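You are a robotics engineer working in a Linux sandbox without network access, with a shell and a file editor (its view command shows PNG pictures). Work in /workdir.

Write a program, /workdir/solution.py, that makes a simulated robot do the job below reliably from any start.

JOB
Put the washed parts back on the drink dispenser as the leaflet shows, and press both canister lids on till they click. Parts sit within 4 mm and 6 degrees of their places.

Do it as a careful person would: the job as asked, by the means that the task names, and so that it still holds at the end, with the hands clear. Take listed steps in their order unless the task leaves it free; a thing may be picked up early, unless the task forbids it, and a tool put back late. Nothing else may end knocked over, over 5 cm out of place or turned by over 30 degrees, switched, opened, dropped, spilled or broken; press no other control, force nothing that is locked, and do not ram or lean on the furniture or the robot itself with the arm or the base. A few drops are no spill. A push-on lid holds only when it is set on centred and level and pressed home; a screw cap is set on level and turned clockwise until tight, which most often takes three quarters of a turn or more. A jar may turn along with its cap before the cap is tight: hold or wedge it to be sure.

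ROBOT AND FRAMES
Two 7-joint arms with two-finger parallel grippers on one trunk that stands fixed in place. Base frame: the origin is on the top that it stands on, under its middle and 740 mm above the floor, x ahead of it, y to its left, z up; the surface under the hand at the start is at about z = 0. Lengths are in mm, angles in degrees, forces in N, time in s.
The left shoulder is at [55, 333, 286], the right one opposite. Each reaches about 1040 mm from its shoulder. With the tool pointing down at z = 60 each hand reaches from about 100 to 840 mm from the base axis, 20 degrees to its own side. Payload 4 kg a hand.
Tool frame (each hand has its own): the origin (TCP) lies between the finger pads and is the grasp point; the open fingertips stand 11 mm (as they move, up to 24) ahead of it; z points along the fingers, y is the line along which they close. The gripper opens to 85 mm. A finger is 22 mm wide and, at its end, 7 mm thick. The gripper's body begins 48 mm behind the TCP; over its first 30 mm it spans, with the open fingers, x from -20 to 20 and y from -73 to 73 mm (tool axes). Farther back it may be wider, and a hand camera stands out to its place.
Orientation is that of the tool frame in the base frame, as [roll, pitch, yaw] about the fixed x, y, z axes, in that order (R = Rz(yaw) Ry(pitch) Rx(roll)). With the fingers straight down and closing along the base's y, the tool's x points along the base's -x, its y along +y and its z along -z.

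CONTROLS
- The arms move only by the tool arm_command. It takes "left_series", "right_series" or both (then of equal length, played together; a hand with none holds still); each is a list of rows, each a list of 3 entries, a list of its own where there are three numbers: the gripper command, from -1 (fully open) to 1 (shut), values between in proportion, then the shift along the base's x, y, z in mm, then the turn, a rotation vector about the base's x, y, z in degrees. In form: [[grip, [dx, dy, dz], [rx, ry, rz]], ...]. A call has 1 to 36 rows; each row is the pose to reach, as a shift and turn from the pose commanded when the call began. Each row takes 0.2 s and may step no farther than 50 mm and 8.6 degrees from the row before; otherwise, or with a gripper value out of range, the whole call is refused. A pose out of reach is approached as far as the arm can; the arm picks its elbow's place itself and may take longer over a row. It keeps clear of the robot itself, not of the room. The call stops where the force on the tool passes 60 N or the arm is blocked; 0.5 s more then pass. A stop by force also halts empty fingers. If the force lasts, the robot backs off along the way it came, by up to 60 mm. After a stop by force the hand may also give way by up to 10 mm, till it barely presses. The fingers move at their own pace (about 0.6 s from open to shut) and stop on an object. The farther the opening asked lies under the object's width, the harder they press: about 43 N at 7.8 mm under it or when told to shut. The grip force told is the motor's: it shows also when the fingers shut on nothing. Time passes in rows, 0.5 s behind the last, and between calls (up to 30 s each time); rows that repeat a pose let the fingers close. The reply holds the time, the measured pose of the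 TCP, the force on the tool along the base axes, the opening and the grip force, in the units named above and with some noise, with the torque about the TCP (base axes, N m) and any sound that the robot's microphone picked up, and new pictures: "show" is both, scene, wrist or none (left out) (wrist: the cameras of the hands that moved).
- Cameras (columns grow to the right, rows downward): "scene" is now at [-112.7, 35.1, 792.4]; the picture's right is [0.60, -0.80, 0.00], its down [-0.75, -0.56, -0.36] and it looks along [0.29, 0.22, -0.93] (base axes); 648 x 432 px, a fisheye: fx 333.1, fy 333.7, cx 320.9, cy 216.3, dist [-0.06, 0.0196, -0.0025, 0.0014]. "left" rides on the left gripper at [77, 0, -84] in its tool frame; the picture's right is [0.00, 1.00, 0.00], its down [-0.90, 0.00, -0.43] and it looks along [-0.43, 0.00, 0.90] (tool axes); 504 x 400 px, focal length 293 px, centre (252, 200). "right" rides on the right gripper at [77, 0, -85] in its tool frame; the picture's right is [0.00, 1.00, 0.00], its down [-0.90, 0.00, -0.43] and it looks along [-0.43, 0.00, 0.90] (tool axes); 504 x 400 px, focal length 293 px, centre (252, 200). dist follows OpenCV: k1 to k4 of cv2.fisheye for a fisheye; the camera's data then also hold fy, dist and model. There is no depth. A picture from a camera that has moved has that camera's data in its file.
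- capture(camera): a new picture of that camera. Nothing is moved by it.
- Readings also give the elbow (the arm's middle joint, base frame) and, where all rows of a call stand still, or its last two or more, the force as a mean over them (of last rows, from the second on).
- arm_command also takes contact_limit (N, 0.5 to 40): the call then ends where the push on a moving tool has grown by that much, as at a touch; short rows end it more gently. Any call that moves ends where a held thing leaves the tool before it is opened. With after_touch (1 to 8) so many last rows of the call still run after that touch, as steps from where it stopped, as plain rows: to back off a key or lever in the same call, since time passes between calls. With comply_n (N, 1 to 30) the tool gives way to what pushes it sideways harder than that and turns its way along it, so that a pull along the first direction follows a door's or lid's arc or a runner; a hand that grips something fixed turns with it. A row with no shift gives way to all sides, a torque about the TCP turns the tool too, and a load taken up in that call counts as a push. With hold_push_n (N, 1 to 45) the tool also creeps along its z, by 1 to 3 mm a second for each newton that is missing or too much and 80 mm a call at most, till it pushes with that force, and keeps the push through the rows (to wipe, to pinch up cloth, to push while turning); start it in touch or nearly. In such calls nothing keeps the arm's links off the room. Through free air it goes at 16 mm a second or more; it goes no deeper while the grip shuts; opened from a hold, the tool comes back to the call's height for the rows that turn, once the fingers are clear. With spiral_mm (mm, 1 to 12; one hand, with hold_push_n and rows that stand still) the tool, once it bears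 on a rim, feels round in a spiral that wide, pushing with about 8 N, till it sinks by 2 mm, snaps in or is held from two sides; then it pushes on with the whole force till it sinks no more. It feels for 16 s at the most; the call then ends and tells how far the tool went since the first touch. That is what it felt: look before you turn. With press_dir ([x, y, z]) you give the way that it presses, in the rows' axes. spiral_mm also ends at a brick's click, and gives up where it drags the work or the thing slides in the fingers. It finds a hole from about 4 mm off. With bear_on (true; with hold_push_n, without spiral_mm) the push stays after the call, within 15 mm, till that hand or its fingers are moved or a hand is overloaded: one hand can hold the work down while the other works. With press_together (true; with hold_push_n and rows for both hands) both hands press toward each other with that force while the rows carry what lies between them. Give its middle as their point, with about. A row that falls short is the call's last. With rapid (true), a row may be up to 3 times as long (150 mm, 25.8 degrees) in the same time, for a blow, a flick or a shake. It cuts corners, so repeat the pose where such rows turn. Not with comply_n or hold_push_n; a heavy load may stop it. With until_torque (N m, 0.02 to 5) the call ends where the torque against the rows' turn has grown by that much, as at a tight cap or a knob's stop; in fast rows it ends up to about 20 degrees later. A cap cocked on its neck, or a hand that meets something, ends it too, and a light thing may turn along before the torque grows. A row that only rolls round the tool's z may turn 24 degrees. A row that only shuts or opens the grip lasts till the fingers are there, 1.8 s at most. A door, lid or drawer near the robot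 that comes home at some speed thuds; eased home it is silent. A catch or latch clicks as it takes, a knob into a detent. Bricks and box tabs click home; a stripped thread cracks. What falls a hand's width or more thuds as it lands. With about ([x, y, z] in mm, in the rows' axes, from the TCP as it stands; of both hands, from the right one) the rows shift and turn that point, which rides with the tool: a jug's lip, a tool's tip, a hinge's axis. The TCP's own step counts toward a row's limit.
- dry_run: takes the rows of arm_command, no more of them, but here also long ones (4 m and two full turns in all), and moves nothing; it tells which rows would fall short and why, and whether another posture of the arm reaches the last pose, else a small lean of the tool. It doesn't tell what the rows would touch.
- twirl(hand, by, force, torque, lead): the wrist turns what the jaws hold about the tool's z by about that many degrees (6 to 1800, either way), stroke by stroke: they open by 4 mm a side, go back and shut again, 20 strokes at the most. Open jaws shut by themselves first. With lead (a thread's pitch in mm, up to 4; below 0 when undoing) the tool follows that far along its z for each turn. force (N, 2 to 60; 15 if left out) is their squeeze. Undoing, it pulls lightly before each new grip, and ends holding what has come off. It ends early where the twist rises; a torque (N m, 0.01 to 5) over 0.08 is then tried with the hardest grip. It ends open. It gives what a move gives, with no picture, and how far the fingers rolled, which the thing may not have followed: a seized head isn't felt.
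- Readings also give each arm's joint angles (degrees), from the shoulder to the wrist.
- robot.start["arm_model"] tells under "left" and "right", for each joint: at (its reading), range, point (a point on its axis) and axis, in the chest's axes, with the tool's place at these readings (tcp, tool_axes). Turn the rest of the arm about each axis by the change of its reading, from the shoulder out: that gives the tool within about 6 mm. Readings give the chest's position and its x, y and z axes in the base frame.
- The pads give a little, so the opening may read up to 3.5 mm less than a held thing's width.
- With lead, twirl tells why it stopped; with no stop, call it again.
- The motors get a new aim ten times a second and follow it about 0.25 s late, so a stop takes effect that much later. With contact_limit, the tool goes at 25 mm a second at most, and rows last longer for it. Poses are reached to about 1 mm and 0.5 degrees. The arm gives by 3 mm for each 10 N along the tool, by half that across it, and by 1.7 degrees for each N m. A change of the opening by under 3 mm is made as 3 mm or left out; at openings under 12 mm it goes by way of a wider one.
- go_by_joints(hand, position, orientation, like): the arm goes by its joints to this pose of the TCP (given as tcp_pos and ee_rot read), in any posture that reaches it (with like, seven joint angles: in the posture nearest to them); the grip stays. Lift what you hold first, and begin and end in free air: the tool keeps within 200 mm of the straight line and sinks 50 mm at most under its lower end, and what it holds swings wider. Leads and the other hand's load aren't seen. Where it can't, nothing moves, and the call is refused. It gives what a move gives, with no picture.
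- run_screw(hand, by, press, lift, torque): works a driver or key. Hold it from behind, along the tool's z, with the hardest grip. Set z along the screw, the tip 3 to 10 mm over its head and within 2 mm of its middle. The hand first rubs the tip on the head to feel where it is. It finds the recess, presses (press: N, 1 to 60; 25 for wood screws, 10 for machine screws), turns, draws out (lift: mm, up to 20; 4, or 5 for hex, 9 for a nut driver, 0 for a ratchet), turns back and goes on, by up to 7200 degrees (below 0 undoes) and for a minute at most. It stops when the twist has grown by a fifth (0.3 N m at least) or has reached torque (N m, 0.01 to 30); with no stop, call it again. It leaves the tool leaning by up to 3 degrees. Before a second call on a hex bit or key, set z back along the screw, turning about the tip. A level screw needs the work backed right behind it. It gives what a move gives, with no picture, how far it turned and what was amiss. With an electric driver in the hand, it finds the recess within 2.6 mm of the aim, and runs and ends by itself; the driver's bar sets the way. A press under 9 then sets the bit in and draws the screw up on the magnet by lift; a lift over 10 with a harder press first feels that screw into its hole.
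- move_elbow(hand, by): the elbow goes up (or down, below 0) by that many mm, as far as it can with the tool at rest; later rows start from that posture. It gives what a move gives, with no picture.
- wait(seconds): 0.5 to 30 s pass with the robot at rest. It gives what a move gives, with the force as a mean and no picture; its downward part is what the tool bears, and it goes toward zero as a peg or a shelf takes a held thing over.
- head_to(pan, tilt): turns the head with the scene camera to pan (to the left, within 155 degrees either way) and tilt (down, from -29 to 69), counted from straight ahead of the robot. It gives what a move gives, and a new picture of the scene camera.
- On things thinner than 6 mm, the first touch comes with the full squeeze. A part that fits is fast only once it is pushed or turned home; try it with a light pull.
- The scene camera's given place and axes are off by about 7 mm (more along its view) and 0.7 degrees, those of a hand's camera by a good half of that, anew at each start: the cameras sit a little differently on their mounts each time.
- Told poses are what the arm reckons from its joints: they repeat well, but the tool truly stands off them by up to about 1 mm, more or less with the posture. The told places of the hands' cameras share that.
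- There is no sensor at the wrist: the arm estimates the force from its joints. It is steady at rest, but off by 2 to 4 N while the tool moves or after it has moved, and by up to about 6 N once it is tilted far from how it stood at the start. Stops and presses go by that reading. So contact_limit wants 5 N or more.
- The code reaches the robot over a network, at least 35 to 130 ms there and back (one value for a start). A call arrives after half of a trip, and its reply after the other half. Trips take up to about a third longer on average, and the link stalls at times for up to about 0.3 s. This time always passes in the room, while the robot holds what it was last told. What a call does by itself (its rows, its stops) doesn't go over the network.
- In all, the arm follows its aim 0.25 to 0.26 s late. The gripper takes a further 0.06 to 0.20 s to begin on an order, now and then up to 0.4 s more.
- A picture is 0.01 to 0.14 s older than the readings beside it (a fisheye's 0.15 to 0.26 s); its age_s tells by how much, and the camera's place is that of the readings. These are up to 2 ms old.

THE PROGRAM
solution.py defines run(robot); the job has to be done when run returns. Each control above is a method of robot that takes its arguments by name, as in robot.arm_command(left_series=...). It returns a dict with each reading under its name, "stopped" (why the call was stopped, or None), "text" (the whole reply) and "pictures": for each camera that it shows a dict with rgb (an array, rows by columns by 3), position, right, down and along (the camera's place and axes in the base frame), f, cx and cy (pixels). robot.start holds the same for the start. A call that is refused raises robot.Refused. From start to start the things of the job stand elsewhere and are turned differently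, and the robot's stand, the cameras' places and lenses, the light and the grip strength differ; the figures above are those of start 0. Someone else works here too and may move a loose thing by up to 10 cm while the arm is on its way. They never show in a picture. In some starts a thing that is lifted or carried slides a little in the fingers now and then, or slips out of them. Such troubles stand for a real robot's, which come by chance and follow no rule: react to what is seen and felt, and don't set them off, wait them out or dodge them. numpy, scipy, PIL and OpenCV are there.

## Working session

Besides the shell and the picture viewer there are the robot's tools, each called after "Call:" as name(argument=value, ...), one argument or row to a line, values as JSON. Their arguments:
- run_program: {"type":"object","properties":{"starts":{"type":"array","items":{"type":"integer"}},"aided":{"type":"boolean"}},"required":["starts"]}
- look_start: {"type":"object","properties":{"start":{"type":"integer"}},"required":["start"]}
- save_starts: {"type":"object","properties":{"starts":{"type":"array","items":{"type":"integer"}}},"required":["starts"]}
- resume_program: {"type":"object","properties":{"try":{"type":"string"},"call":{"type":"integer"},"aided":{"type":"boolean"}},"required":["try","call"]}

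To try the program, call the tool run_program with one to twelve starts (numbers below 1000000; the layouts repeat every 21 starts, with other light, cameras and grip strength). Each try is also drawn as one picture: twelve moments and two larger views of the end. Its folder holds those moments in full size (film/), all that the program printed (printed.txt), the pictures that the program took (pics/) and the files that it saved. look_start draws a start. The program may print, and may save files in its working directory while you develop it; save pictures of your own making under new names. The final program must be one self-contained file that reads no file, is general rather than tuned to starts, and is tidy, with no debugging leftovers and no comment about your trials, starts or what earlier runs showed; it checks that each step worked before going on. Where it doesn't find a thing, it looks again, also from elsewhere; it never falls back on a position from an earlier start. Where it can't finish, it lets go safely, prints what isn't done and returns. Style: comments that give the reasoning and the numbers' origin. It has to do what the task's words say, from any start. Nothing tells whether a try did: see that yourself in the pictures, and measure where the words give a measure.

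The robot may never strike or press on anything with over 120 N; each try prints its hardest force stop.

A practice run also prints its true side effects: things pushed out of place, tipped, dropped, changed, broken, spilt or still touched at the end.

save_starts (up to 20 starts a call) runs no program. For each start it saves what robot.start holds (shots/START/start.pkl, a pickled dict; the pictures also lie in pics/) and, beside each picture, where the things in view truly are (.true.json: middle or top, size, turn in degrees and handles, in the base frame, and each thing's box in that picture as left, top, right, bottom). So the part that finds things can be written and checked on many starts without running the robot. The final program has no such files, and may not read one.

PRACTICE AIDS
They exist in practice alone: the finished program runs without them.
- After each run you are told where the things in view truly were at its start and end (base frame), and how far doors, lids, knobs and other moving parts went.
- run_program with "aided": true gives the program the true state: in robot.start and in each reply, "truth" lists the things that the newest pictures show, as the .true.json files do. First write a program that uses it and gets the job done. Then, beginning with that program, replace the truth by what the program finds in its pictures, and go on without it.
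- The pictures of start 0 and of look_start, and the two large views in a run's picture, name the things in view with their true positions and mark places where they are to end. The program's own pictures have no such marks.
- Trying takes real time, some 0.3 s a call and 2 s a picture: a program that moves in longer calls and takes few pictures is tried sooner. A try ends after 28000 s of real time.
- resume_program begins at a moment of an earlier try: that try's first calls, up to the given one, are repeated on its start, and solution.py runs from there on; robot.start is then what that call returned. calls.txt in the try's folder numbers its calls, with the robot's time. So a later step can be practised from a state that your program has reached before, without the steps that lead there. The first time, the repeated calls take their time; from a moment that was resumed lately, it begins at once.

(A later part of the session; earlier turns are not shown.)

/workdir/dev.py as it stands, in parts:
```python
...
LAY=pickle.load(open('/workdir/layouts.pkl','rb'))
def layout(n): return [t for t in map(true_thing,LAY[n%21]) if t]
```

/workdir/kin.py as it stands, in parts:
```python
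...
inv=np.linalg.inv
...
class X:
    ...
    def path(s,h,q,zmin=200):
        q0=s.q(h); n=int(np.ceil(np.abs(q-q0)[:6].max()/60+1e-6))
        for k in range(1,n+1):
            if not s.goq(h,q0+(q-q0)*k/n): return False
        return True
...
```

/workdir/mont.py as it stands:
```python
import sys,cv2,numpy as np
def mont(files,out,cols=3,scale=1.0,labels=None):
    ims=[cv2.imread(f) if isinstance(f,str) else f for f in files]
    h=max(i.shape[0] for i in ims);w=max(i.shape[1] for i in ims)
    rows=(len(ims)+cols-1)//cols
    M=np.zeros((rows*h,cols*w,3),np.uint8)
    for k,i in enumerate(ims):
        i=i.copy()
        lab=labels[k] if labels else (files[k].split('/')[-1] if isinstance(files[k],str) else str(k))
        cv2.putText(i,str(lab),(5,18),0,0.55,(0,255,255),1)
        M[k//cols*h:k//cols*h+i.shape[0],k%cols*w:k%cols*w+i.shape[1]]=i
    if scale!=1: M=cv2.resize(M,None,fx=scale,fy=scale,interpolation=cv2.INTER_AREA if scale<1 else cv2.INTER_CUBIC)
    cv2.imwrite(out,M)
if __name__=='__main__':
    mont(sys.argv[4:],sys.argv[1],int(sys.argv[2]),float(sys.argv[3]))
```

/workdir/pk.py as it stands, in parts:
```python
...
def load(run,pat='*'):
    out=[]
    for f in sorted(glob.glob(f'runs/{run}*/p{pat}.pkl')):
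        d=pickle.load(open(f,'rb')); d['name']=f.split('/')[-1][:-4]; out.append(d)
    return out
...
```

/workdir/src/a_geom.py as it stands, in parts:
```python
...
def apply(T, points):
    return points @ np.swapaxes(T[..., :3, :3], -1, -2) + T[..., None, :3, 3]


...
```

```bash
cd /workdir; cat src/c_arm.py src/d_vision.py
```

```text
# ---------------------------------------------------------------------------------- the robot's body

def row_of_balls(start, end, radius, count):
    centres = np.linspace(start, end, count)
    return np.c_[centres, np.full(count, radius)]


# The head's post: its foot, the flat bar on that, the leaning rod, and the head itself.
HEAD_POST = np.concatenate([
    row_of_balls((0, 0, 10), (0, 0, 70), 54, 3), row_of_balls((-110, 0, 115), (50, 0, 115), 34, 6),
    row_of_balls((0, 0, 130), (-160, 0, 790), 30, 20), [(-160, 0, 800, 110)]])


class Arm:
    """Closed-form kinematics of one seven-joint arm, with its sizes taken from the robot's own model."""

    def __init__(self, start, side):
        model = start["arm_model"][side]
        points = np.array(model["point"] + [model["tcp"]]) + start["chest position"]
        axes = np.array(model["axis"])
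        for i, angle in enumerate(model["at"]):  # turn every joint back to zero: the arm then stands upright
            R = Rotation.from_rotvec(-axes[i] / norm(axes[i]) * angle, degrees=True).as_matrix()
            points[i + 1:] = (points[i + 1:] - points[i]) @ R.T + points[i]
            axes[i + 1:] = axes[i + 1:] @ R.T
        self.sign = np.sign(axes[:, 1] + axes[:, 2])
        self.shoulder = np.array([*points[0, :2], points[1, 2]])
        self.offsets = np.diff(points[[0, 2, 6], 1])
        self.lengths = np.diff(points[[1, 3, 5, 7], 2])
        self.low, self.high = np.array(model["range"]).T
        self.column = row_of_balls(self.shoulder * [1, 1, 0], self.shoulder, 46, 15)

    def forward(self, q):
        """The tool's pose, and balls that fill the links from the shoulder (first 10) to the wrist."""
        t = np.moveaxis(np.asarray(q) * self.sign, -1, 0)
        upper = rot(2, t[0]) @ rot(1, t[1])
        fore = upper @ rot(2, t[2]) @ rot(1, t[3])
        wrist_joint = fore @ rot(2, t[4])
        R = wrist_joint @ rot(1, t[5]) @ rot(2, t[6] + 180)
        elbow = self.shoulder + upper @ [0, self.offsets[0], self.lengths[0]]
        wrist = elbow + fore @ [0, self.offsets[1], self.lengths[1]]
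        centres = [self.shoulder + k * upper[..., 1] for k in (-18, 18)]
        centres += [self.shoulder + k * (elbow - self.shoulder) for k in np.arange(1, 9) / 9]
        centres += [elbow + k * fore[..., 1] for k in (-20, 20)]
        centres += [elbow + k * (wrist - elbow) for k in np.arange(1, 6) / 6]
        centres += [wrist + k * wrist_joint[..., 1] for k in (-14, 14)]
        return pose(R, wrist + R[..., 2] * self.lengths[2]), np.stack(centres, -2)

    LINK_RADII = np.array([48] * 2 + [52] * 8 + [50] * 7 + [42] * 2, float)

    def inverse(self, T, swivel):
        """Joint angles for tool poses, with the third joint (the elbow's swivel) given; NaN out of reach."""
        (a, b), (L1, L2, L3) = self.offsets, self.lengths
        d = T[..., :3, 3] - T[..., :3, 2] * L3 - self.shoulder
        t3 = np.radians(swivel * self.sign[2]) + 0 * d[..., 0]
        c3, s3 = np.cos(t3), np.sin(t3)
        A, B = 2 * L1 * L2, 2 * a * L2 * s3
        C = (d ** 2).sum(-1) - a * a - b * b - L1 * L1 - L2 * L2 - 2 * a * b * c3
        with np.errstate(invalid="ignore"):
            t4 = np.arctan2(B, A) + np.arccos(C / np.hypot(A, B))
            vx, vy = L2 * np.sin(t4) * c3 - b * s3, a + L2 * np.sin(t4) * s3 + b * c3
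            out = np.sqrt(d[..., 0] ** 2 + d[..., 1] ** 2 - vy ** 2)
        t1 = np.arctan2(d[..., 1], d[..., 0]) - np.arctan2(vy, out)
        t2 = np.arctan2(out, d[..., 2]) - np.arctan2(vx, L1 + L2 * np.cos(t4))
        t = list(np.degrees([t1, t2, t3, t4]))
        M = np.swapaxes(rot(2, t[0]) @ rot(1, t[1]) @ rot(2, t[2]) @ rot(1, t[3]), -1, -2) @ T[..., :3, :3]
        k = np.where(M[..., 0, 2] >= 0, 1, -1)  # of the wrist's two solutions, the one with less twist
        t += list(np.degrees([np.arctan2(k * M[..., 1, 2], k * M[..., 0, 2]),
                              k * np.arccos(np.clip(M[..., 2, 2], -1, 1)),
                              np.arctan2(k * M[..., 2, 1], -k * M[..., 2, 0]) - np.pi]))
        return (np.stack(t, -1) * self.sign + 180) % 360 - 180

    def spare(self, q):
        """Degrees left to the nearest joint limit; an elbow within 12 of straight counts as a limit."""
        left = np.minimum(q - self.low, self.high - q).min(-1)
        return np.nan_to_num(np.minimum(left, q[..., 3] - 12), nan=-99)


# ---------------------------------------------------------------------------------- seeing

def sample(image, pixels):
    """The image's values at pixel places given in a 2-D array of them; zero outside the image."""
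    return cv2.remap(image, np.ascontiguousarray(pixels, np.float32), None, cv2.INTER_LINEAR)


def blur(image, sigma):
    return cv2.GaussianBlur(image, (0, 0), sigma)


class Mount:
    """How a camera truly sits, as a pose in the frame that the robot tells for it."""

    def __init__(self):
        self.T = np.eye(4)


class View:
    """One picture, with its camera and the balls of the robot's own body that may stand in front."""

    def __init__(self, picture, mount, balls):
        axes = np.array([picture["right"], picture["down"], picture["along"]]).T
        self.told = pose(Rotation.from_matrix(axes).as_matrix(), picture["position"])
        self.mount, self.dist = mount, picture.get("dist")
        self.focal = np.array([picture["f"], picture.get("fy") or picture["f"]])
        self.centre = np.array([picture["cx"], picture["cy"]]) - 0.5
        self.balls = balls[norm(balls[:, :3] - self.told[:3, 3], axis=1) > balls[:, 3] + 32]  # not its own housing
        # The square root evens out edges in light and in shade.
        rgb = picture["rgb"].astype(np.float32)
        self.tone = np.sqrt(blur(rgb, 0.7) / np.float32(np.percentile(rgb, 90) + 1) + 0.02)
        # Edge directions as (cos, sin) of the doubled angle, about 1 long on any clear edge. Slow
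        # ramps, as at shadows, are taken out first; the camera's grain sets what counts as clear.
        gx, gy = cv2.Sobel(self.tone, -1, 1, 0, scale=1 / 8), cv2.Sobel(self.tone, -1, 0, 1, scale=1 / 8)
        xx, xy, yy = (blur((a * b).sum(2), 0.6) for a, b in ((gx, gx), (gx, gy), (gy, gy)))
        self.grain = float(np.sqrt(np.percentile(xx + yy, 35)))
        crisp = np.maximum((gx * (gx - blur(gx, 3)) + gy * (gy - blur(gy, 3))).sum(2), 0)
        strongest = cv2.dilate(crisp, np.ones((5, 5))) + (3 * self.grain + 0.004) ** 2
        strength = np.sqrt(crisp / strongest) * crisp / (crisp + (2 * self.grain) ** 2)
        self.lines = np.dstack([xx - yy, 2 * xy]) * (strength / (xx + yy + 1e-9))[..., None]
        # Colour, free of the camera's cast: the bulk of any picture is the grey counter.
        log = np.log(blur(rgb, 1.0) + 4)
        light = log[log[..., 1] > np.percentile(log[..., 1], 40)]
        self.colour = log - np.median(light, 0)

    @property
    def camera(self):
        return self.told @ self.mount.T

    @property
    def eye(self):
        return self.camera[:3, 3]

    def lens(self, points):
        """Pixels of points given in the camera's frame."""
        if self.dist is None:
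            return points[..., :2] / np.maximum(points[..., 2:], 1) * self.focal + self.centre
        aside = norm(points[..., :2], axis=-1, keepdims=True) + 1e-9
        angle = np.arctan2(aside, points[..., 2:])
        angle = angle * np.polyval([*self.dist[::-1], 1], angle ** 2)
        return points[..., :2] / aside * angle * self.focal + self.centre

    def project(self, points):
        return self.lens(apply(inv(self.camera), points))

    def shows(self, points, margin=2.5):
        """Which points lie in the picture, and not behind the robot."""
        shown = (np.abs(self.project(points) - self.centre) < self.centre - 4).all(-1)
        ray, to_ball = points[shown] - self.eye, self.balls[:, :3] - self.eye
        length = norm(ray, axis=1, keepdims=True)
        along = (ray / length) @ to_ball.T
        reach = self.balls[:, 3] * 1.1 + margin
        behind = ((to_ball ** 2).sum(1) - along ** 2 < reach ** 2) & (along > 0) & (along < length + self.balls[:, 3])
        shown[shown] = ~behind.any(1)
        return shown

    def trace(self, T, points, tangents):
        """Pixels, normals and pixels per mm along the edge, for edge points of a thing at pose T."""
        local = inv(self.camera) @ T
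        pixels = self.lens(apply(local, points))
        along = self.lens(apply(local, points + tangents)) - pixels
        scale = norm(along, axis=-1) + 1e-9
        return pixels, along[..., ::-1] * [1, -1] / scale[..., None], scale

    def edges(self, thing, others=()):
        """The thing's edge points and tangents that this picture can show, and their share of all."""
        points, tangents = thing.shape.edges(apply(inv(thing.T), self.eye)[0])
        world = apply(thing.T, points)
        shown = self.shows(world)
        for other in others:
            if other is not thing and shown.any():
                into = inv(other.T)
                shown[shown] = ~other.shape.hides(apply(into, world[shown]), apply(into, self.eye)[0], 0.5)
        return points[shown], tangents[shown], shown.mean()

    def match(self, pixels, normals, tolerance):
        """How far along each normal the best edge lies, preferring near ones, and how clear it is."""
        reach = int(2.5 * tolerance + 2)
        offsets = np.arange(-reach, reach + 0.1, 0.5)
        across = pixels[:, None] + offsets[:, None] * normals[:, None]
        profile = sum(sample(self.tone, across + k * normals[:, None, ::-1] * [1, -1]) for k in (-1.5, 0, 1.5)) / 3
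        slope = norm(profile[:, 2:] - profile[:, :-2], axis=2)
        before, here, after = slope[:, :-2], slope[:, 1:-1], slope[:, 2:]
        clear = here ** 2 / (here ** 2 + (3 * self.grain + 0.012) ** 2)
        worth = clear * (here >= after) * (here > before) * np.exp(-0.5 * (offsets[2:-2] / tolerance) ** 2)
        best = np.arange(len(pixels)), worth.argmax(1)
        fine = 0.25 * (before[best] - after[best]) / np.minimum(before[best] - 2 * here[best] + after[best], -1e-6)
        return offsets[2:-2][best[1]] + np.clip(fine, -0.25, 0.25), clear[best] * (worth[best] > 0.01)

    def support(self, thing, others=()):
        """How well the picture bears the thing's edges out (0 to 1), and what share of them it could show."""
        points, tangents, share = self.edges(thing, others)
        if len(points) < 12:
            return 0, 0
        pixels, normals, scale = self.trace(thing.T, points, tangents)
        agreement = (sample(self.lines, pixels[None])[0] * doubled(normals)).sum(1)
        return np.average(agreement, weights=scale), share


def doubled(normals):
    x, y = normals[..., 0], normals[..., 1]
    return np.stack([x * x - y * y, 2 * x * y], -1)


def fit(sights, freedom, tolerances, others=()):
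    """Moves things and mounts till the models' edges lie on the pictures' (Gauss-Newton).

    sights: pairs of a thing and a view. freedom: for each body that may move, how far it is likely to
    be off, as three shifts and three turns in its own frame. tolerances: pixels, one for each round.
    """
    bodies = list(freedom)
    starts = [body.T for body in bodies]
    stiffness = 1 / (np.concatenate([freedom[body] for body in bodies]) + 1e-3) ** 2
    x = np.zeros(len(stiffness))
    for turn, tolerance in enumerate(tolerances):
        if turn % 3 == 0:
            shown = [view.edges(thing, others) for thing, view in sights]
        H, g = np.diag(stiffness), -stiffness * x
        for (thing, view), (points, tangents, _) in zip(sights, shown):
            if len(points) < 8:
                continue
            pixels, normals, scale = view.trace(thing.T, points, tangents)
            gap, weight = view.match(pixels, normals, tolerance)
            weight = weight / (1 + (2 * gap / tolerance) ** 2) * np.minimum(scale * thing.shape.step / 10, 1)
            local = inv(view.camera) @ thing.T
            seen = apply(local, points)
            rate = np.stack([((view.lens(seen + step) - pixels) * normals).sum(1) for step in np.eye(3) / 10], 1) * 10
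            J = np.zeros((len(points), len(x)))
            for body, lever, push in ((thing, points, rate @ local[:3, :3]), (view.mount, seen, -rate)):
                if body in freedom:
                    i = 6 * bodies.index(body)
                    J[:, i:i + 6] = np.c_[push, np.radians(np.cross(lever, push))]
            H += J.T @ (J * weight[:, None])
            g += J.T @ (weight * gap)
        x += np.linalg.solve(H, g)
        for body, start, six in zip(bodies, starts, x.reshape(-1, 6)):
            body.T = start @ nudge(six)


def candidates(view, shape, rest, yaws, centre, reach, cell, count):
    """The likeliest poses of a shape that rests in a given way, within a square on the counter.

    A level slice of the room looks the same wherever a thing stands in it. So the picture's edge
    directions are laid out on a grid for each height, and each edge point of the model, at each yaw,
    adds one shifted window of these grids to the score of all places at once.
    """
    half = int(reach / cell)
    rim = int(norm(np.abs(shape.middle) + shape.half) / cell) + int(norm(rest[:2, 3]) / cell) + 2
    ticks = np.arange(-half - rim, half + rim + 1) * cell
    grid = np.stack(np.meshgrid(centre[0] + ticks, centre[1] + ticks, [0], indexing="ij"), -1)[:, :, 0]
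    spread = max(0.6, 0.6 * cell * view.focal[0] / norm(view.eye - [*centre, 0]))
    lines, slices, scores = blur(view.lines, spread), {}, []
    for yaw in yaws:
        T = at(*centre, 0, yaw) @ rest
        points, tangents = shape.edges(apply(inv(T), view.eye)[0])
        points, tangents = (part[::len(points) // 120 + 1] for part in (points, tangents))
        _, normals, scale = view.trace(T, points, tangents)
        cells = np.round((apply(T, points) - [*centre, 0]) / cell).astype(int) + [rim, rim, 0]
        score = np.zeros((2 * half + 1, 2 * half + 1), np.float32)
        for (i, j, level), weights in zip(cells, doubled(normals) * scale[:, None] / scale.sum()):
            if level not in slices:
                slices[level] = cv2.split(sample(lines, view.project(grid + [0, 0, level * cell])))
            for layer, weight in zip(slices[level], weights):
                cv2.scaleAdd(layer[i:i + len(score), j:j + len(score)], weight, score, score)
        scores.append(score)
    best = np.max(scores, 0)
    peaks = np.argwhere(best == cv2.dilate(best, np.ones((7, 7))))
    peaks = peaks[np.argsort(-best[tuple(peaks.T)])[:count]]
    return [(best[i, j], at(*grid[i + rim, j + rim], yaws[np.argmax([s[i, j] for s in scores])]) @ rest)
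            for i, j in peaks]
```

```bash
cd /workdir; cat src/e_plan.py dev.py
```

```text
# ---------------------------------------------------------------------------------- planning

# The room round the dispenser, in its frame: the wall on its left, the window behind it, and the
# counter on its right, which belongs to other work and is not examined, so the hands stay above it.
WALL_X, WINDOW_Y, OTHER_WORK_X, OTHER_WORK_Z = -640, 495, 720, 270
SWIVELS = np.array([0, -25, 25, -50, 50, -80, 80])
LEVERS = np.array([12, 12, 8, 9, 5, 5, 2.5])  # mm that a degree of each joint moves the hand, at most
FAR = 40.0  # gaps wider than this need not be known exactly

# Gaps to keep: to things, to the robot itself, and above the counter. Slow straight moves may pass
# closely (the robot's own guard stops at 7 by these balls); joint moves stray, and pass over parts
# that may have been moved unseen (up to 90 tall).
CLOSE, WIDE, GATE = np.array([2, 7, 3]), np.array([15, 17, 100]), np.array([20, 21, 108])

Way = namedtuple("Way", "cost tools joints")  # a straight-line path, from a working pose out to free air


class Hand:
    """One arm: its kinematics, its latest readings, the opening asked of it, and what it holds."""

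    def __init__(self, start, side):
        self.side, self.arm, self.mount = side, Arm(start, side), Mount()
        self.opening, self.load, self.other = OPEN, None, None
        self.read(start)

    def read(self, reply):
        self.q = np.array(reply[f"{self.side}_joint angles"])
        R = Rotation.from_euler("xyz", reply[f"{self.side}_ee_rot"], degrees=True).as_matrix()
        self.tool = pose(R, reply[f"{self.side}_tcp_pos"])
        self.width = float(np.clip(reply[f"{self.side}_gripper_width"], 0, OPEN))
        self.force = np.array(reply[f"{self.side}_wrist_force"])

    def balls(self, q=None, widths=None):
        """Centres and radii of the links and the hand, for one posture or many."""
        tool, links = self.arm.forward(self.q if q is None else q)
        hand = np.unique(np.concatenate([hand_balls(w) for w in widths or [self.width]]), axis=0)
        return np.concatenate([links, apply(tool, hand[:, :3])], -2), np.r_[Arm.LINK_RADII, hand[:, 3]]

    def body(self):
        return np.r_[self.arm.column, np.c_[self.balls()]]


def ball_gaps(centres, radii, balls):
    """For each posture, the least gap between its balls and a fixed set."""
    gaps = np.full(centres.shape[:2], FAR)
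    for group in np.array_split(balls, len(balls) // 12 + 1):
        low, high = group[:, :3].min(0), group[:, :3].max(0)
        near = (np.abs(centres - (low + high) / 2) < (high - low) / 2 + group[:, 3].max() + 100).all(-1)
        apart = norm(centres[near][:, None] - group[:, :3], axis=-1) - group[:, 3]
        gaps[near] = np.minimum(gaps[near], apart.min(1) - np.broadcast_to(radii, near.shape)[near])
    return gaps.min(1)


class Room:
    """The things known so far, and the search for postures and paths that keep clear of them."""

    def __init__(self):
        self.things, self.dispenser, self.unknown_up_to = [], None, OTHER_WORK_Z

    def distance(self, points, radii, without=None):
        """Gap from each ball to the nearest wall or thing."""
        radii = np.broadcast_to(radii, points.shape[:-1])
        gaps = np.full(radii.shape, FAR)
        if self.unknown_up_to:
            gaps = np.minimum(gaps, points[..., 2] - radii - self.unknown_up_to + 20 * (radii > 45))
        if self.dispenser:
            x, y, z = np.moveaxis(apply(inv(self.dispenser.T), points), -1, 0)
            walls = np.minimum(x - WALL_X, WINDOW_Y - y)
            other_work = corner_distance(np.maximum(OTHER_WORK_X - x, -100 - y), z - OTHER_WORK_Z)
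            gaps = np.minimum(gaps, np.minimum(walls, other_work) - radii)
        low = points[..., 2] - radii < 280 + FAR  # nothing on the counter is taller
        points, radii, least = points[low], radii[low], gaps[low]
        for thing in self.things:
            if thing is not without:
                local = apply(inv(thing.T), points)
                near = (np.abs(local - thing.shape.middle) - thing.shape.half).max(1) - radii < least
                if near.any():
                    least[near] = np.minimum(least[near], thing.shape.distance(local[near]) - radii[near])
        gaps[low] = least
        return gaps

    def gaps(self, hand, q, widths, load=None, without=None, whole=False):
        """For each posture: the gaps to things, to the robot itself, and to the counter.

        Of the other arm only the fixed column and the shoulder count unless `whole`, as it can be moved.
        """
        centres, radii = hand.balls(q, widths)
        upper_arm = centres[:, :10]
        if load is not None:
            carried = apply(hand.arm.forward(q)[0] @ load.T, load.shape.hull)
            centres, radii = np.concatenate([centres, carried], 1), np.r_[radii, np.zeros(carried.shape[1])]
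        things = self.distance(centres, radii, without).min(1)
        other = hand.other.body() if whole else np.r_[hand.other.arm.column, [[*hand.other.arm.shoulder, 54]]]
        robot = np.minimum(ball_gaps(centres, radii, np.r_[HEAD_POST, other]),
                           ball_gaps(centres[:, 17:], radii[17:], hand.arm.column))
        own = norm(centres[:, 17:, None] - upper_arm[:, None, [0, 1, 3, 5]], axis=-1).min(-1) - radii[17:] - 52
        return np.c_[things, np.minimum(robot, own.min(1)), (centres[..., 2] - radii).min(1)]

    def postures(self, hand, tools, widths, without=None, margins=CLOSE):
        """For each tool pose and swivel: the joint angles, and a cost that is infinite where they won't do."""
        q = hand.arm.inverse(tools[..., None, :, :], SWIVELS)
        spare = hand.arm.spare(q)
        cost = np.full(spare.shape, np.inf)
        for k in range(len(SWIVELS)):  # wider swivels only where narrower ones left something to wish for
            todo = (spare[..., k] > 3) & (cost.min(-1) > 5 + abs(SWIVELS[k]) / 5)
            if todo.any():
                room = self.gaps(hand, q[..., k, :][todo], widths, None, without) - margins
                squeeze = np.maximum(10 - room[:, :2], 0).sum(1) + np.maximum(12 - spare[..., k][todo], 0)
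                cost[..., k][todo] = np.where(room.min(1) >= 0, abs(SWIVELS[k]) / 5 + 1.5 * squeeze, np.inf)
        return q, cost

    def way_out(self, hand, q, widths, load=None, rise=0, without=None):
        """A path of small straight steps from a posture to free air, the first `rise` mm straight up."""
        ring = rot(2, np.arange(0, 360, 30))[..., 0]
        headings = np.r_[[[0, 0, 1]], ring * 0.25 + [0, 0, 0.97], ring * 0.7 + [0, 0, 0.7], ring]
        tools, joints = [hand.arm.forward(q)[0]], [q]
        room = self.gaps(hand, q[None], widths, load, without)[0]
        while (room < GATE).any():
            risen = tools[-1][2, 3] - tools[0][2, 3]
            steps = headings[:1] * min(12, rise - risen) if risen < rise - 0.1 else headings * 12
            nexts = shifted(tools[-1], steps)
            q = hand.arm.inverse(nexts, joints[0][2])
            ok = (hand.arm.spare(q) > 2) & (np.abs(q - joints[-1]).max(1) < 15)
            if len(tools) > 34 or not ok.any():
                return None
            nexts, q, steps = nexts[ok], q[ok], steps[ok]
            empty, laden = (self.gaps(hand, q, widths, carried, without) for carried in (None, load))
            upward = steps[:, 2] == norm(steps, axis=1)  # a part may slide up along what it sat in
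            allowed = (empty >= np.minimum(CLOSE, room)).all(1) & (upward | (laden >= CLOSE).all(1))
            worth = np.minimum(laden - GATE, 0) @ [1, 1, 0] * 0.5 * (room[2] > GATE[2] - 30) + steps[:, 2] + upward
            if not allowed.any():
                return None
            best = np.argmax(np.where(allowed, worth, -np.inf))
            tools.append(nexts[best])
            joints.append(q[best])
            room = laden[best]
        return Way(len(tools) / 2, tools, joints)

    def best_way(self, hand, tools, q, cost, widths, load, rise, without=None):
        """The cheapest of a grasp's postures from which there is a way out, or None."""
        for index in np.argsort(cost, axis=None)[:4]:
            index = np.unravel_index(index, cost.shape)
            way = np.isfinite(cost[index]) and self.way_out(hand, q[index], widths, load, rise, without)
            if way:
                return way._replace(cost=way.cost + cost[index])
        return None

    def waypoints(self, hand, heights=(240, 340, 440)):
        """Postures with the fingers down, all round the arm's column."""
        radius, bearing, z = (a.ravel() for a in np.meshgrid([270, 390, 520], np.arange(-168, 169, 21), heights))
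        outward = rot(2, bearing)
        q = hand.arm.inverse(pose(outward @ DOWN, outward[..., 0] * radius[:, None] + hand.arm.shoulder * [1, 1, 0]
                                  + z[:, None] * [0, 0, 1]), 0)
        q[:, 6] = hand.q[6]
        return q[hand.arm.spare(q) > 0]

    def route(self, hand, goal):
        """Postures that lead to a goal by straight joint moves, or None (a lazily checked road map)."""
        def gaps(q):
            return self.gaps(hand, q, [hand.width], hand.load, whole=True)

        margins = np.minimum(WIDE, gaps(np.array([hand.q, goal])).min(0) - 1)

        def free(a, b):
            q = np.linspace(a, b, int(np.abs(b - a) @ LEVERS / 30) + 2)
            return all((gaps(part) >= margins).all() for part in (q[2::5], q) if len(part))

        if free(hand.q, goal):
            return [goal]
        nodes = self.waypoints(hand)
        nodes = np.r_[nodes, np.c_[nodes[:, :6], np.full(len(nodes), goal[6])]]
        nodes = np.r_[[hand.q, goal], nodes[(gaps(nodes) >= GATE).all(1)]]
        lengths = norm((nodes[:, None] - nodes) * LEVERS, axis=-1) + 80
        lengths[0, 1] = lengths[1, 0] = 0  # zero stands for no road
        checked = set()
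        for _ in range(400):
            before = dijkstra(lengths, indices=1, return_predecessors=True)[1]
            if before[0] < 0:
                break
            path = [0]
            while path[-1] != 1:
                path.append(before[path[-1]])
            for a, b in zip(path, path[1:]):
                if (a, b) not in checked and not free(nodes[a], nodes[b]):
                    lengths[a, b] = lengths[b, a] = 0
                    break
                checked.add((a, b))
            else:
                return nodes[path[1:]]
        return None

    def transfer(self, hand, thing, goal, depth):
        """The best grasp with which this hand takes a thing to a goal: (cost, grasp, way to it, way there)."""
        kind = thing.kind
        holds = np.array([grasp.tool for grasp in kind.takes])
        ends = [T @ kind.turns @ holds[:, None] for T in (goal, thing.T)]
        q = np.zeros((2, len(holds), len(kind.turns), len(SWIVELS), 7))
        cost = np.full(q.shape[:-1], np.inf)
        for width in {grasp.width for grasp in kind.takes}:
            todo = np.array([grasp.width == width for grasp in kind.takes])
            for end, widths in enumerate((parting(width), reaching(width))):
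                if todo.any():
                    q[end, todo], cost[end, todo] = self.postures(hand, ends[end][todo], widths, thing)
                    todo &= np.isfinite(cost[end]).any((1, 2))
        cost += np.nan_to_num(np.abs(q[..., 6] - hand.q[6])) / 60  # rather not roll the wrist far
        totals = cost.min((2, 3)).sum(0) + [grasp.cost for grasp in kind.takes]
        for i in np.argsort(totals)[:10]:
            if np.isfinite(totals[i]):
                grasp = kind.takes[i]
                load = Thing(kind, inv(grasp.tool))
                put = self.best_way(hand, ends[0][i], q[0, i], cost[0, i], parting(grasp.width), load, depth, thing)
                take = put and self.best_way(hand, ends[1][i], q[1, i], cost[1, i], reaching(grasp.width), load, 30, thing)
                if take:
                    return grasp.cost + put.cost + take.cost, grasp, take, put
        return None


import sys,re,pickle,json,glob,time,os
exec(''.join(open(f).read() for f in sorted(glob.glob('/workdir/src/[a-y]_*.py'))))
from mont import mont
np.set_printoptions(precision=1,suppress=True,linewidth=200)
def bright(rgb,g=0.7):
    a=rgb[...,::-1].astype(float); return np.clip((a/np.percentile(a,99.5))**g*255,0,255).astype(np.uint8)
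def draw(view,rgb,things,z=2,others=(),cols=None):
    im=cv2.resize(bright(rgb),None,fx=z,fy=z,interpolation=cv2.INTER_CUBIC)
    for k,t in enumerate(things):
        P,_,_=view.edges(t,others)
        for u in (view.project(apply(t.T,P))+.5)*z-.5:
            cv2.circle(im,(int(u[0]*16),int(u[1]*16)),10,cols[k] if cols else (0,255,0),-1,cv2.LINE_AA,4)
    return im
def balls_of(r,arms):
    B=[HEAD_POST]
    for s,a in arms.items():
        T,C=a.forward(np.array(r[s+'_joint angles'])); H=hand_balls(r[s+'_gripper_width'])
        B+=[a.column,np.c_[C,a.LINK_RADII],np.c_[apply(T,H[:,:3]),H[:,3]]]
    return np.concatenate(B)
KINDS={k.name:k for k in (PAN,GRID,BRIDGE,FUNNEL,HOOD,ROTOR,COCOA,MALT,LID,LEAFLET)}; KINDS['drink dispenser']=DISPENSER
def true_thing(t):
    k=KINDS.get(t['name'])
    if k is None: return None
    T=at(*t['centre'][:2],t['foot_top_z'][0] if 'foot_top_z' in t else 0,t['yaw'])
    if k in (COCOA,MALT): T=T@at(0,27)
    if k is LEAFLET: T=T@EASEL
    return Thing(k,T)
LAY=pickle.load(open('/workdir/layouts.pkl','rb'))
def layout(n): return [t for t in map(true_thing,LAY[n%21]) if t]
```

```bash
cd /workdir; cat /tmp/t2.py; echo ------; cat /tmp/t3.py; echo ------; cat /tmp/t4.py; echo -----; cat /tmp/t5.py; echo ----; cat solution.py | head -80; cat mont.py; python3 -c "
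import pickle
L=pickle.load(open('layouts.pkl','rb'))
for t in L[0]: print(t)
"
```

```text
sys_path=__import__('sys').path.insert(0,'/workdir')
from dev import *
def find_disp(v):
    c=v.colour; red=((c[...,0]-c[...,1]>0.3)&(np.abs(c[...,1]-c[...,2])<0.5*(c[...,0]-c[...,1]))).astype(np.float32)
    t=np.arange(-1000,1001,20.); G=np.stack(np.meshgrid(t,t,[120],indexing='ij'),-1)[:,:,0]
    m=cv2.blur(sample(red,v.project(G))*v.shows(G),(9,9))
    i=np.unravel_index(m.argmax(),m.shape)
    if m[i]<0.2: return None
    out=[]
    for sc,T in candidates(v,DISPENSER.shape,np.eye(4),np.arange(0,360,6),G[i][:2],140,5,3):
        th=Thing(DISPENSER,T); fit([(th,v)],{th:[10,10,6,1,1,4]},[4,3,3,2,2,1.5])
        out.append((*v.support(th),sc,m[i],th))
    return sorted(out,key=lambda o:-o[0])
ims=[]
for s in range(40):
    st=pickle.load(open(f'shots/{s}/start.pkl','rb')); arms={h:Arm(st,h) for h in ('left','right')}
    d=[t for t in layout(s) if t.kind is DISPENSER]; line=''
    for c in ('scene','left','right'):
        t0=time.time();v=View(st['pictures'][c],Mount(),balls_of(st,arms))
        o=find_disp(v)
        if o: 
            e=difference(d[0].T,o[0][4].T)[[0,1,5]] if d else np.r_[o[0][4].T[:2,3],yaw_of(o[0][4].T)]
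            line+=f' | {c} sup {o[0][0]:.2f} ({o[1][0]:.2f}) share {o[0][1]:.2f} red {o[0][3]:.2f} {e.round()}'
        if s in (0,25) and c!='right': m=np.hypot(*cv2.split(v.lines)); ims.append(cv2.cvtColor((m*255).astype(np.uint8),cv2.COLOR_GRAY2BGR))
    print(s,line,round(time.time()-t0,1))
mont(ims,'v/a.png',2,1)
------
sys_path=__import__('sys').path.insert(0,'/workdir')
from dev import *
import copy
def pads(w,th=7):
    tip=fingertip(w)
    return Thing(Kind('pads',Shape(*[(tip-37.5,tip,(0,k*(w+th)/2,22,th)) for k in (-1,1)],step=2),None),np.eye(4))
def tool_of(r,h): return pose(Rotation.from_euler('xyz',r[h+'_ee_rot'],degrees=True).as_matrix(),r[h+'_tcp_pos'])
ims=[]
for s in range(12):
    st=pickle.load(open(f'shots/{s}/start.pkl','rb')); arms={h:Arm(st,h) for h in ('left','right')}
    for c in ('left','right'):
        v=View(st['pictures'][c],Mount(),balls_of(st,arms)); u=copy.copy(v); u.told=inv(tool_of(st,c))@v.told; u.balls=u.balls[:0]
        p=pads(st[c+'_gripper_width']); P,Tn,_=u.edges(p)
        t=np.arange(-12,12.1,1.); G=np.stack(np.meshgrid(t,t,t),-1).reshape(-1,3); t0=time.time()
        _,n,sc=u.trace(p.T,P,Tn); px=u.lens(apply(inv(u.told),P)-G[:,None])
        S=(sample(blur(u.lines,1.5),px)*doubled(n)*sc[:,None]).sum((1,2))/sc.sum()
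        v.mount.T=at(*G[S.argmax()]); fit([(p,u)],{v.mount:[2,2,2,.2,.2,.2]},[3,2,2,1.5,1.5,1])
        print(s,c,G[S.argmax()],difference(np.eye(4),v.mount.T).round(2),round(u.support(p)[0],2),round(time.time()-t0,2),end=' ')
        d=[t for t in layout(s) if t.kind is DISPENSER]
        if d and v.support(d[0])[1]>.5:
            T=d[0].T; fit([(d[0],v)],{d[0]:[4,4,4,1,1,1]},[4,3,3,2,2,1.5,1,1]); print(difference(T,d[0].T),end='')
        print()
        if s<2: ims.append(draw(u,st['pictures'][c]['rgb'],[p],3)[690:1140])
m=np.hypot(*cv2.split(v.lines)); ims.append(cv2.cvtColor((m*255).astype(np.uint8),cv2.COLOR_GRAY2BGR))
mont(ims,'v/a.png',1,1)
------
sys_path=__import__('sys').path.insert(0,'/workdir')
from dev import *
from multiprocessing import Pool
EXTRA={4:(270,600),12:(270,500),19:(320,550)}
def one(n):
    st=pickle.load(open(f'shots/{n}/start.pkl','rb')); H=[Hand(st,s) for s in ('left','right')]; H[0].other,H[1].other=H[1],H[0]
    room=Room(); room.things=layout(n); room.unknown_up_to=0
    if n in EXTRA: room.things.append(Thing(DISPENSER,at(*EXTRA[n],0,-90)))
    room.dispenser=[t for t in room.things if t.kind is DISPENSER][0]; out=f'{n} {room.dispenser.T[:2,3]}: '; t0=time.time()
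    for kind,seat in STEPS:
        c=[t for t in room.things if t.kind is kind and t.seat is None]; goal=room.dispenser.T@seat
        if not c: t=Thing(kind,goal); t.seat=seat; room.things.append(t); out+=' ?'; continue
        P=[(p[0],h.side[0],t,p) for t in c for h in H for p in [room.transfer(h,t,goal,kind.depth)] if p]
        if P:
            cost,s,t,p=min(P,key=lambda x:x[0]); out+=f' {kind.name.split()[-1][:3]}:{s}{cost:.0f}/{np.degrees(np.arccos(-p[1].tool[2,2])):.0f}'
        else: t=c[0]; out+=f' {kind.name.split()[-1].upper()}{t.T[:2,3]}'
        t.T=goal; t.seat=seat
    return out+f' {time.time()-t0:.0f}s'
with Pool(2) as p:
    for o in p.imap(one,range(21)): print(o,flush=True)
-----
sys_path=__import__('sys').path.insert(0,'/workdir')
from dev import *
EXTRA={4:(270,600),12:(270,500),19:(320,550)}
n=int(sys.argv[1]); step=int(sys.argv[2]); hi=int(sys.argv[3])
st=pickle.load(open(f'shots/{n}/start.pkl','rb')); H=[Hand(st,s) for s in ('left','right')]; H[0].other,H[1].other=H[1],H[0]
room=Room(); room.things=layout(n); room.unknown_up_to=0
if n in EXTRA: room.things.append(Thing(DISPENSER,at(*EXTRA[n],0,-90)))
room.dispenser=[t for t in room.things if t.kind is DISPENSER][0]
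for kind,seat in STEPS[:step]:
    c=[t for t in room.things if t.kind is kind and t.seat is None]
    if c: c[0].T=room.dispenser.T@seat; c[0].seat=seat
kind,seat=STEPS[step]; h=H[hi]
t=[t for t in room.things if t.kind is kind and t.seat is None][0]
for name,T,wf,rise in (('put',room.dispenser.T@seat,parting,kind.depth),('take',t.T,reaching,30)):
  print(name,T[:3,3]); rows=[]
  for g in kind.takes:
    tools=T@kind.turns@g.tool; q=h.arm.inverse(tools[:,None],SWIVELS).reshape(-1,7); sp=h.arm.spare(q); ok=sp>3
    if not ok.any(): continue
    G=room.gaps(h,q[ok],wf(g.width),None,t); i=(G-CLOSE).min(1).argmax()
    w=room.way_out(h,q[ok][i],wf(g.width),Thing(kind,inv(g.tool)),rise,t) if (G[i]-CLOSE).min()>0 else None
    rows.append(((G[i]-CLOSE).min(),f'{g.tool[:3,3]} {g.tool[:3,2].round(2)} {q[ok][i].round()} {G[i]} {w and len(w.tools)}'))
  for r in sorted(rows)[::-1][:int(sys.argv[4])]: print(r[1])
----
import numpy as np, cv2, json, pickle, os, time
from scipy.spatial.transform import Rotation as Rot
np.set_printoptions(precision=1,suppress=True,linewidth=200)
def rot(axis, deg):
    a=np.radians(np.asarray(deg,float)); c,s=np.cos(a),np.sin(a)
    i,j=((1,2),(2,0),(0,1))[axis]
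    R=np.zeros(a.shape+(3,3)); R[...,axis,axis]=1
    R[...,i,i]=c;R[...,j,j]=c;R[...,i,j]=-s;R[...,j,i]=s
    return R
def pose(R=np.eye(3),p=(0,0,0)):
    R=np.asarray(R,float);p=np.asarray(p,float)
    T=np.zeros(np.broadcast_shapes(R.shape[:-2],p.shape[:-1])+(4,4));T[...,:3,:3]=R;T[...,:3,3]=p;T[...,3,3]=1
    return T
inv=np.linalg.inv
def wrap(a): return (a+180)%360-180
class Arm:
    def __init__(s,start,h):
        m=start['arm_model'][h]; ch=np.array(start['chest position'])
        P=np.array(m['point']+[m['tcp']])+ch; A=np.array(m['axis'])
        for i in range(7):
            R=Rot.from_rotvec(-A[i]/np.linalg.norm(A[i])*np.radians(m['at'][i])).as_matrix()
            P[i+1:]=(P[i+1:]-P[i])@R.T+P[i]; A[i+1:]=A[i+1:]@R.T
        s.sign=np.sign(A[:,1]+A[:,2]); s.S=np.array([P[0,0],P[0,1],P[1,2]])
        s.a=P[2,1]-P[0,1]; s.b=P[6,1]-P[2,1]
        s.L1=P[3,2]-P[1,2]; s.L2=P[5,2]-P[3,2]; s.L3=P[7,2]-P[5,2]
        s.lo,s.hi=np.array(m['range']).T
    def fk(s,q):
        t=np.asarray(q,float)*s.sign
        R2=rot(2,t[...,0])@rot(1,t[...,1]); R4=R2@rot(2,t[...,2])@rot(1,t[...,3])
        R=R4@rot(2,t[...,4])@rot(1,t[...,5])@rot(2,t[...,6]+180)
        E=s.S+R2@[0,s.a,s.L1]; W=E+R4@[0,s.b,s.L2]
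        return pose(R,W+R[...,2]*s.L3),E,W
    def ik(s,T,t3,flip=False):
        d=T[...,:3,3]-T[...,:3,2]*s.L3-s.S
        t3=np.broadcast_to(t3,d.shape[:-1]); c3,s3=np.cos(np.radians(t3)),np.sin(np.radians(t3))
        A,B=2*s.L1*s.L2,2*s.a*s.L2*s3
        C=(d**2).sum(-1)-s.a**2-s.b**2-s.L1**2-s.L2**2-2*s.a*s.b*c3
        with np.errstate(invalid='ignore'):
            t4=np.arctan2(B,A)+np.arccos(C/np.hypot(A,B))
            vx=s.L2*np.sin(t4)*c3-s.b*s3; vy=s.a+s.L2*np.sin(t4)*s3+s.b*c3; vz=s.L1+s.L2*np.cos(t4)
            r=np.sqrt(d[...,0]**2+d[...,1]**2-vy**2)
        t2=np.degrees(np.arctan2(r,d[...,2])-np.arctan2(vx,vz)); t1=np.degrees(np.arctan2(d[...,1],d[...,0])-np.arctan2(vy,r)); t4=np.degrees(t4)
        M=np.swapaxes(rot(2,t1)@rot(1,t2)@rot(2,t3)@rot(1,t4),-1,-2)@T[...,:3,:3]
        k=np.where((M[...,0,2]>=0)!=flip,1,-1)
        t5=np.degrees(np.arctan2(k*M[...,1,2],k*M[...,0,2])); t6=k*np.degrees(np.arccos(np.clip(M[...,2,2],-1,1)))
        t7=np.degrees(np.arctan2(k*M[...,2,1],-k*M[...,2,0]))-180
        return wrap(np.stack([t1,t2,t3,t4,t5,t6,t7],-1)*s.sign)
    def margin(s,q): return np.nan_to_num(np.minimum(q-s.lo,s.hi-q).min(-1),nan=-99)
CAM=pose(np.array([[0,1,0],[-0.9023,0,-0.4311],[-0.4311,0,0.9023]]).T,[77,0,-84.5])
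def tool_of(r,h): return pose(Rot.from_euler('xyz',r[h+'_ee_rot'],degrees=True).as_matrix(),r[h+'_tcp_pos'])
class X:
    def __init__(s,robot):
        s.r=robot; s.last=robot.start; s.arm={h:Arm(robot.start,h) for h in ('left','right')}; s.n=0; s.g={'left':-1,'right':-1}
    def q(s,h): return np.array(s.last[h+'_joint angles'])
    def goq(s,h,q):
        T=s.arm[h].fk(q)[0]; t0=s.last['time']; q0=s.q(h)
        try: s.last=s.r.go_by_joints(hand=h,position=T[:3,3].tolist(),orientation=Rot.from_matrix(T[:3,:3]).as_euler('xyz',degrees=True).tolist(),like=np.asarray(q).tolist())
        except s.r.Refused as e:
            print('REFUSED',h,q0,q,e); return False
        print('goq',h,q,'dq',np.abs(q-q0).max().round(),'err',s.q(h)-q,np.array(s.last[h+'_tcp_pos'])-T[:3,3],'t %.1f'%(s.last['time']-t0),s.last['stopped'])
        return True
    def path(s,h,q,zmin=200):
        q0=s.q(h); n=int(np.ceil(np.abs(q-q0)[:6].max()/60+1e-6))
        for k in range(1,n+1):
            if not s.goq(h,q0+(q-q0)*k/n): return False
        return True
    def best(s,h,Ts,t3s=(0,-25,25)):
        a=s.arm[h]; Q=np.concatenate([a.ik(Ts,t3) for t3 in t3s]); TT=np.concatenate([Ts]*len(t3s))
        c=np.abs(Q-s.q(h))[:,6]*0.05+np.abs(Q[:,2])*0.2+np.degrees(np.arccos(-TT[:,2,2]))+np.where(a.margin(Q)>6,0,1e4)
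        i=np.nanargmin(np.nan_to_num(c,nan=1e5))
        return Q[i] if c[i]<1e4 else None
    def go(s,h,T):
        q=s.best(h,T[None])
        if q is None: print('no ik',h,T[:3,3]); return False
        return s.path(h,q)
    def rel(s,h,d,g=None,n=None,**kw):
        if g is not None: s.g[h]=g
        n=n or int(np.linalg.norm(d)//40+1)
        rows=[[s.g[h],(np.array(d)*k/n).tolist(),[0,0,0]] for k in range(1,n+1)]
        s.last=s.r.arm_command(**{h+'_series':rows+[rows[-1]]},show='none',**kw); return s.last
import sys,cv2,numpy as np
def mont(files,out,cols=3,scale=1.0,labels=None):
    ims=[cv2.imread(f) if isinstance(f,str) else f for f in files]
    h=max(i.shape[0] for i in ims);w=max(i.shape[1] for i in ims)
    rows=(len(ims)+cols-1)//cols
    M=np.zeros((rows*h,cols*w,3),np.uint8)
    for k,i in enumerate(ims):
        i=i.copy()
        lab=labels[k] if labels else (files[k].split('/')[-1] if isinstance(files[k],str) else str(k))
        cv2.putText(i,str(lab),(5,18),0,0.55,(0,255,255),1)
        M[k//cols*h:k//cols*h+i.shape[0],k%cols*w:k%cols*w+i.shape[1]]=i
    if scale!=1: M=cv2.resize(M,None,fx=scale,fy=scale,interpolation=cv2.INTER_AREA if scale<1 else cv2.INTER_CUBIC)
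    cv2.imwrite(out,M)
if __name__=='__main__':
    mont(sys.argv[4:],sys.argv[1],int(sys.argv[2]),float(sys.argv[3]))
{'name': 'drip pan', 'centre': [199.0, -92.0, 12.0], 'size': [172.0, 102.0, 24.0], 'yaw': 12.0, 'tilt': 0, 'foot_top_z': [0.0, 24.0]}
{'name': 'cup grid', 'centre': [376.0, -175.0, 11.0], 'size': [162.0, 92.0, 21.0], 'yaw': -105.0, 'tilt': 0, 'foot_top_z': [0.0, 21.0]}
{'name': 'bowl bridge', 'centre': [435.0, 66.0, 13.0], 'size': [216.0, 56.0, 26.0], 'yaw': 101.0, 'tilt': 0, 'foot_top_z': [0.0, 26.0], 'box': [0, 172, 37, 183]}
{'name': 'mixing funnel', 'centre': [475.0, 389.0, 23.0], 'size': [54.0, 54.0, 46.0], 'yaw': -139.0, 'tilt': 0, 'foot_top_z': [0.0, 46.0], 'box': [141, 184, 178, 220]}
{'name': 'steam hood', 'centre': [229.0, 833.0, 10.0], 'size': [54.0, 54.0, 20.0], 'yaw': -103.0, 'tilt': 0, 'foot_top_z': [0.0, 20.0], 'box': [453, 1, 501, 50]}
{'name': 'cocoa canister', 'centre': [366.0, 490.0, 45.0], 'size': [58.0, 138.0, 90.0], 'yaw': 93.0, 'tilt': 0, 'foot_top_z': [0.0, 90.0], 'box': [185, 82, 241, 178]}
{'name': 'powder rotor', 'centre': [349.0, 664.0, 37.0], 'size': [42.0, 42.0, 73.0], 'yaw': 2.0, 'tilt': 0, 'foot_top_z': [0.0, 73.0], 'box': [321, 104, 356, 137]}
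{'name': 'mixing funnel', 'centre': [121.0, 616.0, 23.0], 'size': [54.0, 54.0, 46.0], 'yaw': -30.0, 'tilt': 0, 'foot_top_z': [0.0, 46.0]}
{'name': 'steam hood', 'centre': [258.0, 656.0, 10.0], 'size': [54.0, 54.0, 20.0], 'yaw': -124.0, 'tilt': 0, 'foot_top_z': [0.0, 20.0], 'box': [319, 29, 361, 74]}
{'name': 'malt canister', 'centre': [185.0, 498.0, 45.0], 'size': [58.0, 138.0, 90.0], 'yaw': -52.0, 'tilt': 0, 'foot_top_z': [0.0, 90.0], 'box': [199, 0, 276, 51]}
{'name': 'powder rotor', 'centre': [407.0, 593.0, 37.0], 'size': [42.0, 42.0, 73.0], 'yaw': 117.0, 'tilt': 0, 'foot_top_z': [0.0, 73.0], 'box': [273, 143, 301, 174]}
{'name': 'canister lid', 'centre': [165.0, 101.0, 10.0], 'size': [58.0, 84.0, 19.0], 'yaw': -37.0, 'tilt': 0, 'foot_top_z': [0.0, 19.0]}
{'name': 'canister lid', 'centre': [189.0, -250.0, 10.0], 'size': [58.0, 84.0, 19.0], 'yaw': 43.0, 'tilt': 0, 'foot_top_z': [0.0, 19.0]}
{'name': 'leaflet', 'centre': [625.0, 37.0, 133.0], 'size': [420.0, 193.0, 265.0], 'yaw': -96.0, 'tilt': 0, 'foot_top_z': [0.0, 265.0], 'box': [0, 224, 105, 361]}
{'name': 'drink dispenser', 'centre': [270.0, 300.0, 87.0], 'size': [216.0, 218.0, 173.0], 'yaw': -90.0, 'tilt': 0, 'foot_top_z': [0.0, 173.0], 'box': [0, 0, 169, 172]}
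```

View /workdir/start0/pics/000_scene.png

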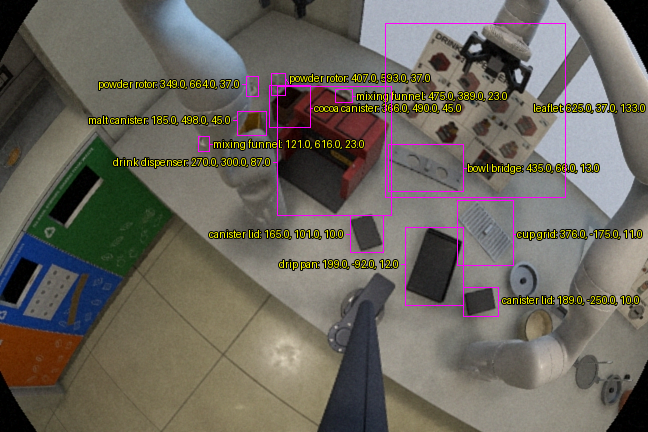

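```bash
cd /workdir; cat > /tmp/t6.py <<'E'
__import__('sys').path.insert(0,'/workdir')
from dev import *
EXTRA={4:(270,600),12:(270,500),19:(320,550)}
im=np.full((1000,1900,3),255,np.uint8)
def px(p): return int(p[0]+700),int(550-p[1])
cols={'drip pan':(0,0,0),'cup grid':(128,128,128),'bowl bridge':(255,128,0),'mixing funnel':(0,200,0),'steam hood':(255,0,0),'cocoa canister':(0,60,120),'malt canister':(0,200,220),'powder rotor':(200,0,200),'canister lid':(0,0,255),'leaflet':(200,200,0)}
for n in range(21):
    d=[t for t in layout(n) if t.kind is DISPENSER]; D=d[0].T if d else at(*EXTRA[n],0,-90)
    for t in LAY[n]:
        p=apply(inv(D),np.array([t['centre']]))[0]
        cv2.circle(im,px(p),6,cols.get(t['name'],(180,180,255)),-1 if t['name'] in cols else 1)
    for b in ((55,333),(55,-333)):
        cv2.circle(im,px(apply(inv(D),np.array([[*b,0]]))[0]),46,(200,200,200),1)
    print(n,len([t for t in layout(n) if t.kind not in (DISPENSER,LEAFLET)]),end='; ')
for x in range(-700,1200,100): cv2.putText(im,str(x),px((x,-430)),0,.5,0)
for y in range(-400,501,100): cv2.putText(im,str(y),px((-690,y)),0,.5,0)
cv2.rectangle(im,px((-107,-108)),px((107,106)),(0,0,255),2)
cv2.imwrite('v/a.png',cv2.resize(im,None,fx=.7,fy=.7,interpolation=cv2.INTER_AREA))
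st=pickle.load(open('shots/0/start.pkl','rb')); print({k:v for k,v in st['pictures']['left'].items() if k!='rgb'}); print(st.keys())
E
python3 /tmp/t6.py
```

```text
0 13; 1 17; 2 13; 3 13; 4 13; 5 13; 6 13; 7 11; 8 13; 9 13; 10 13; 11 11; 12 13; 13 13; 14 12; 15 13; 16 13; 17 13; 18 12; 19 12; 20 13; {'position': array([232.4, 445.3, 515.8]), 'right': array([-0.,  1., -0.]), 'down': array([0.9, 0. , 0.4]), 'along': array([ 0.4,  0. , -0.9]), 'f': 293.3, 'cx': 252.0, 'cy': 200.0, 'age_s': 0.023}
dict_keys(['stopped', 'text', 'time', 'left_tcp_pos', 'left_ee_rot', 'left_wrist_force', 'left_torque', 'left_gripper_width', 'left_grasp_force', 'left_joint angles', 'left_elbow', 'right_tcp_pos', 'right_ee_rot', 'right_wrist_force', 'right_torque', 'right_gripper_width', 'right_grasp_force', 'right_joint angles', 'right_elbow', 'chest position', 'chest axes', 'head pan, tilt', 'pictures', 'arm_model'])
```

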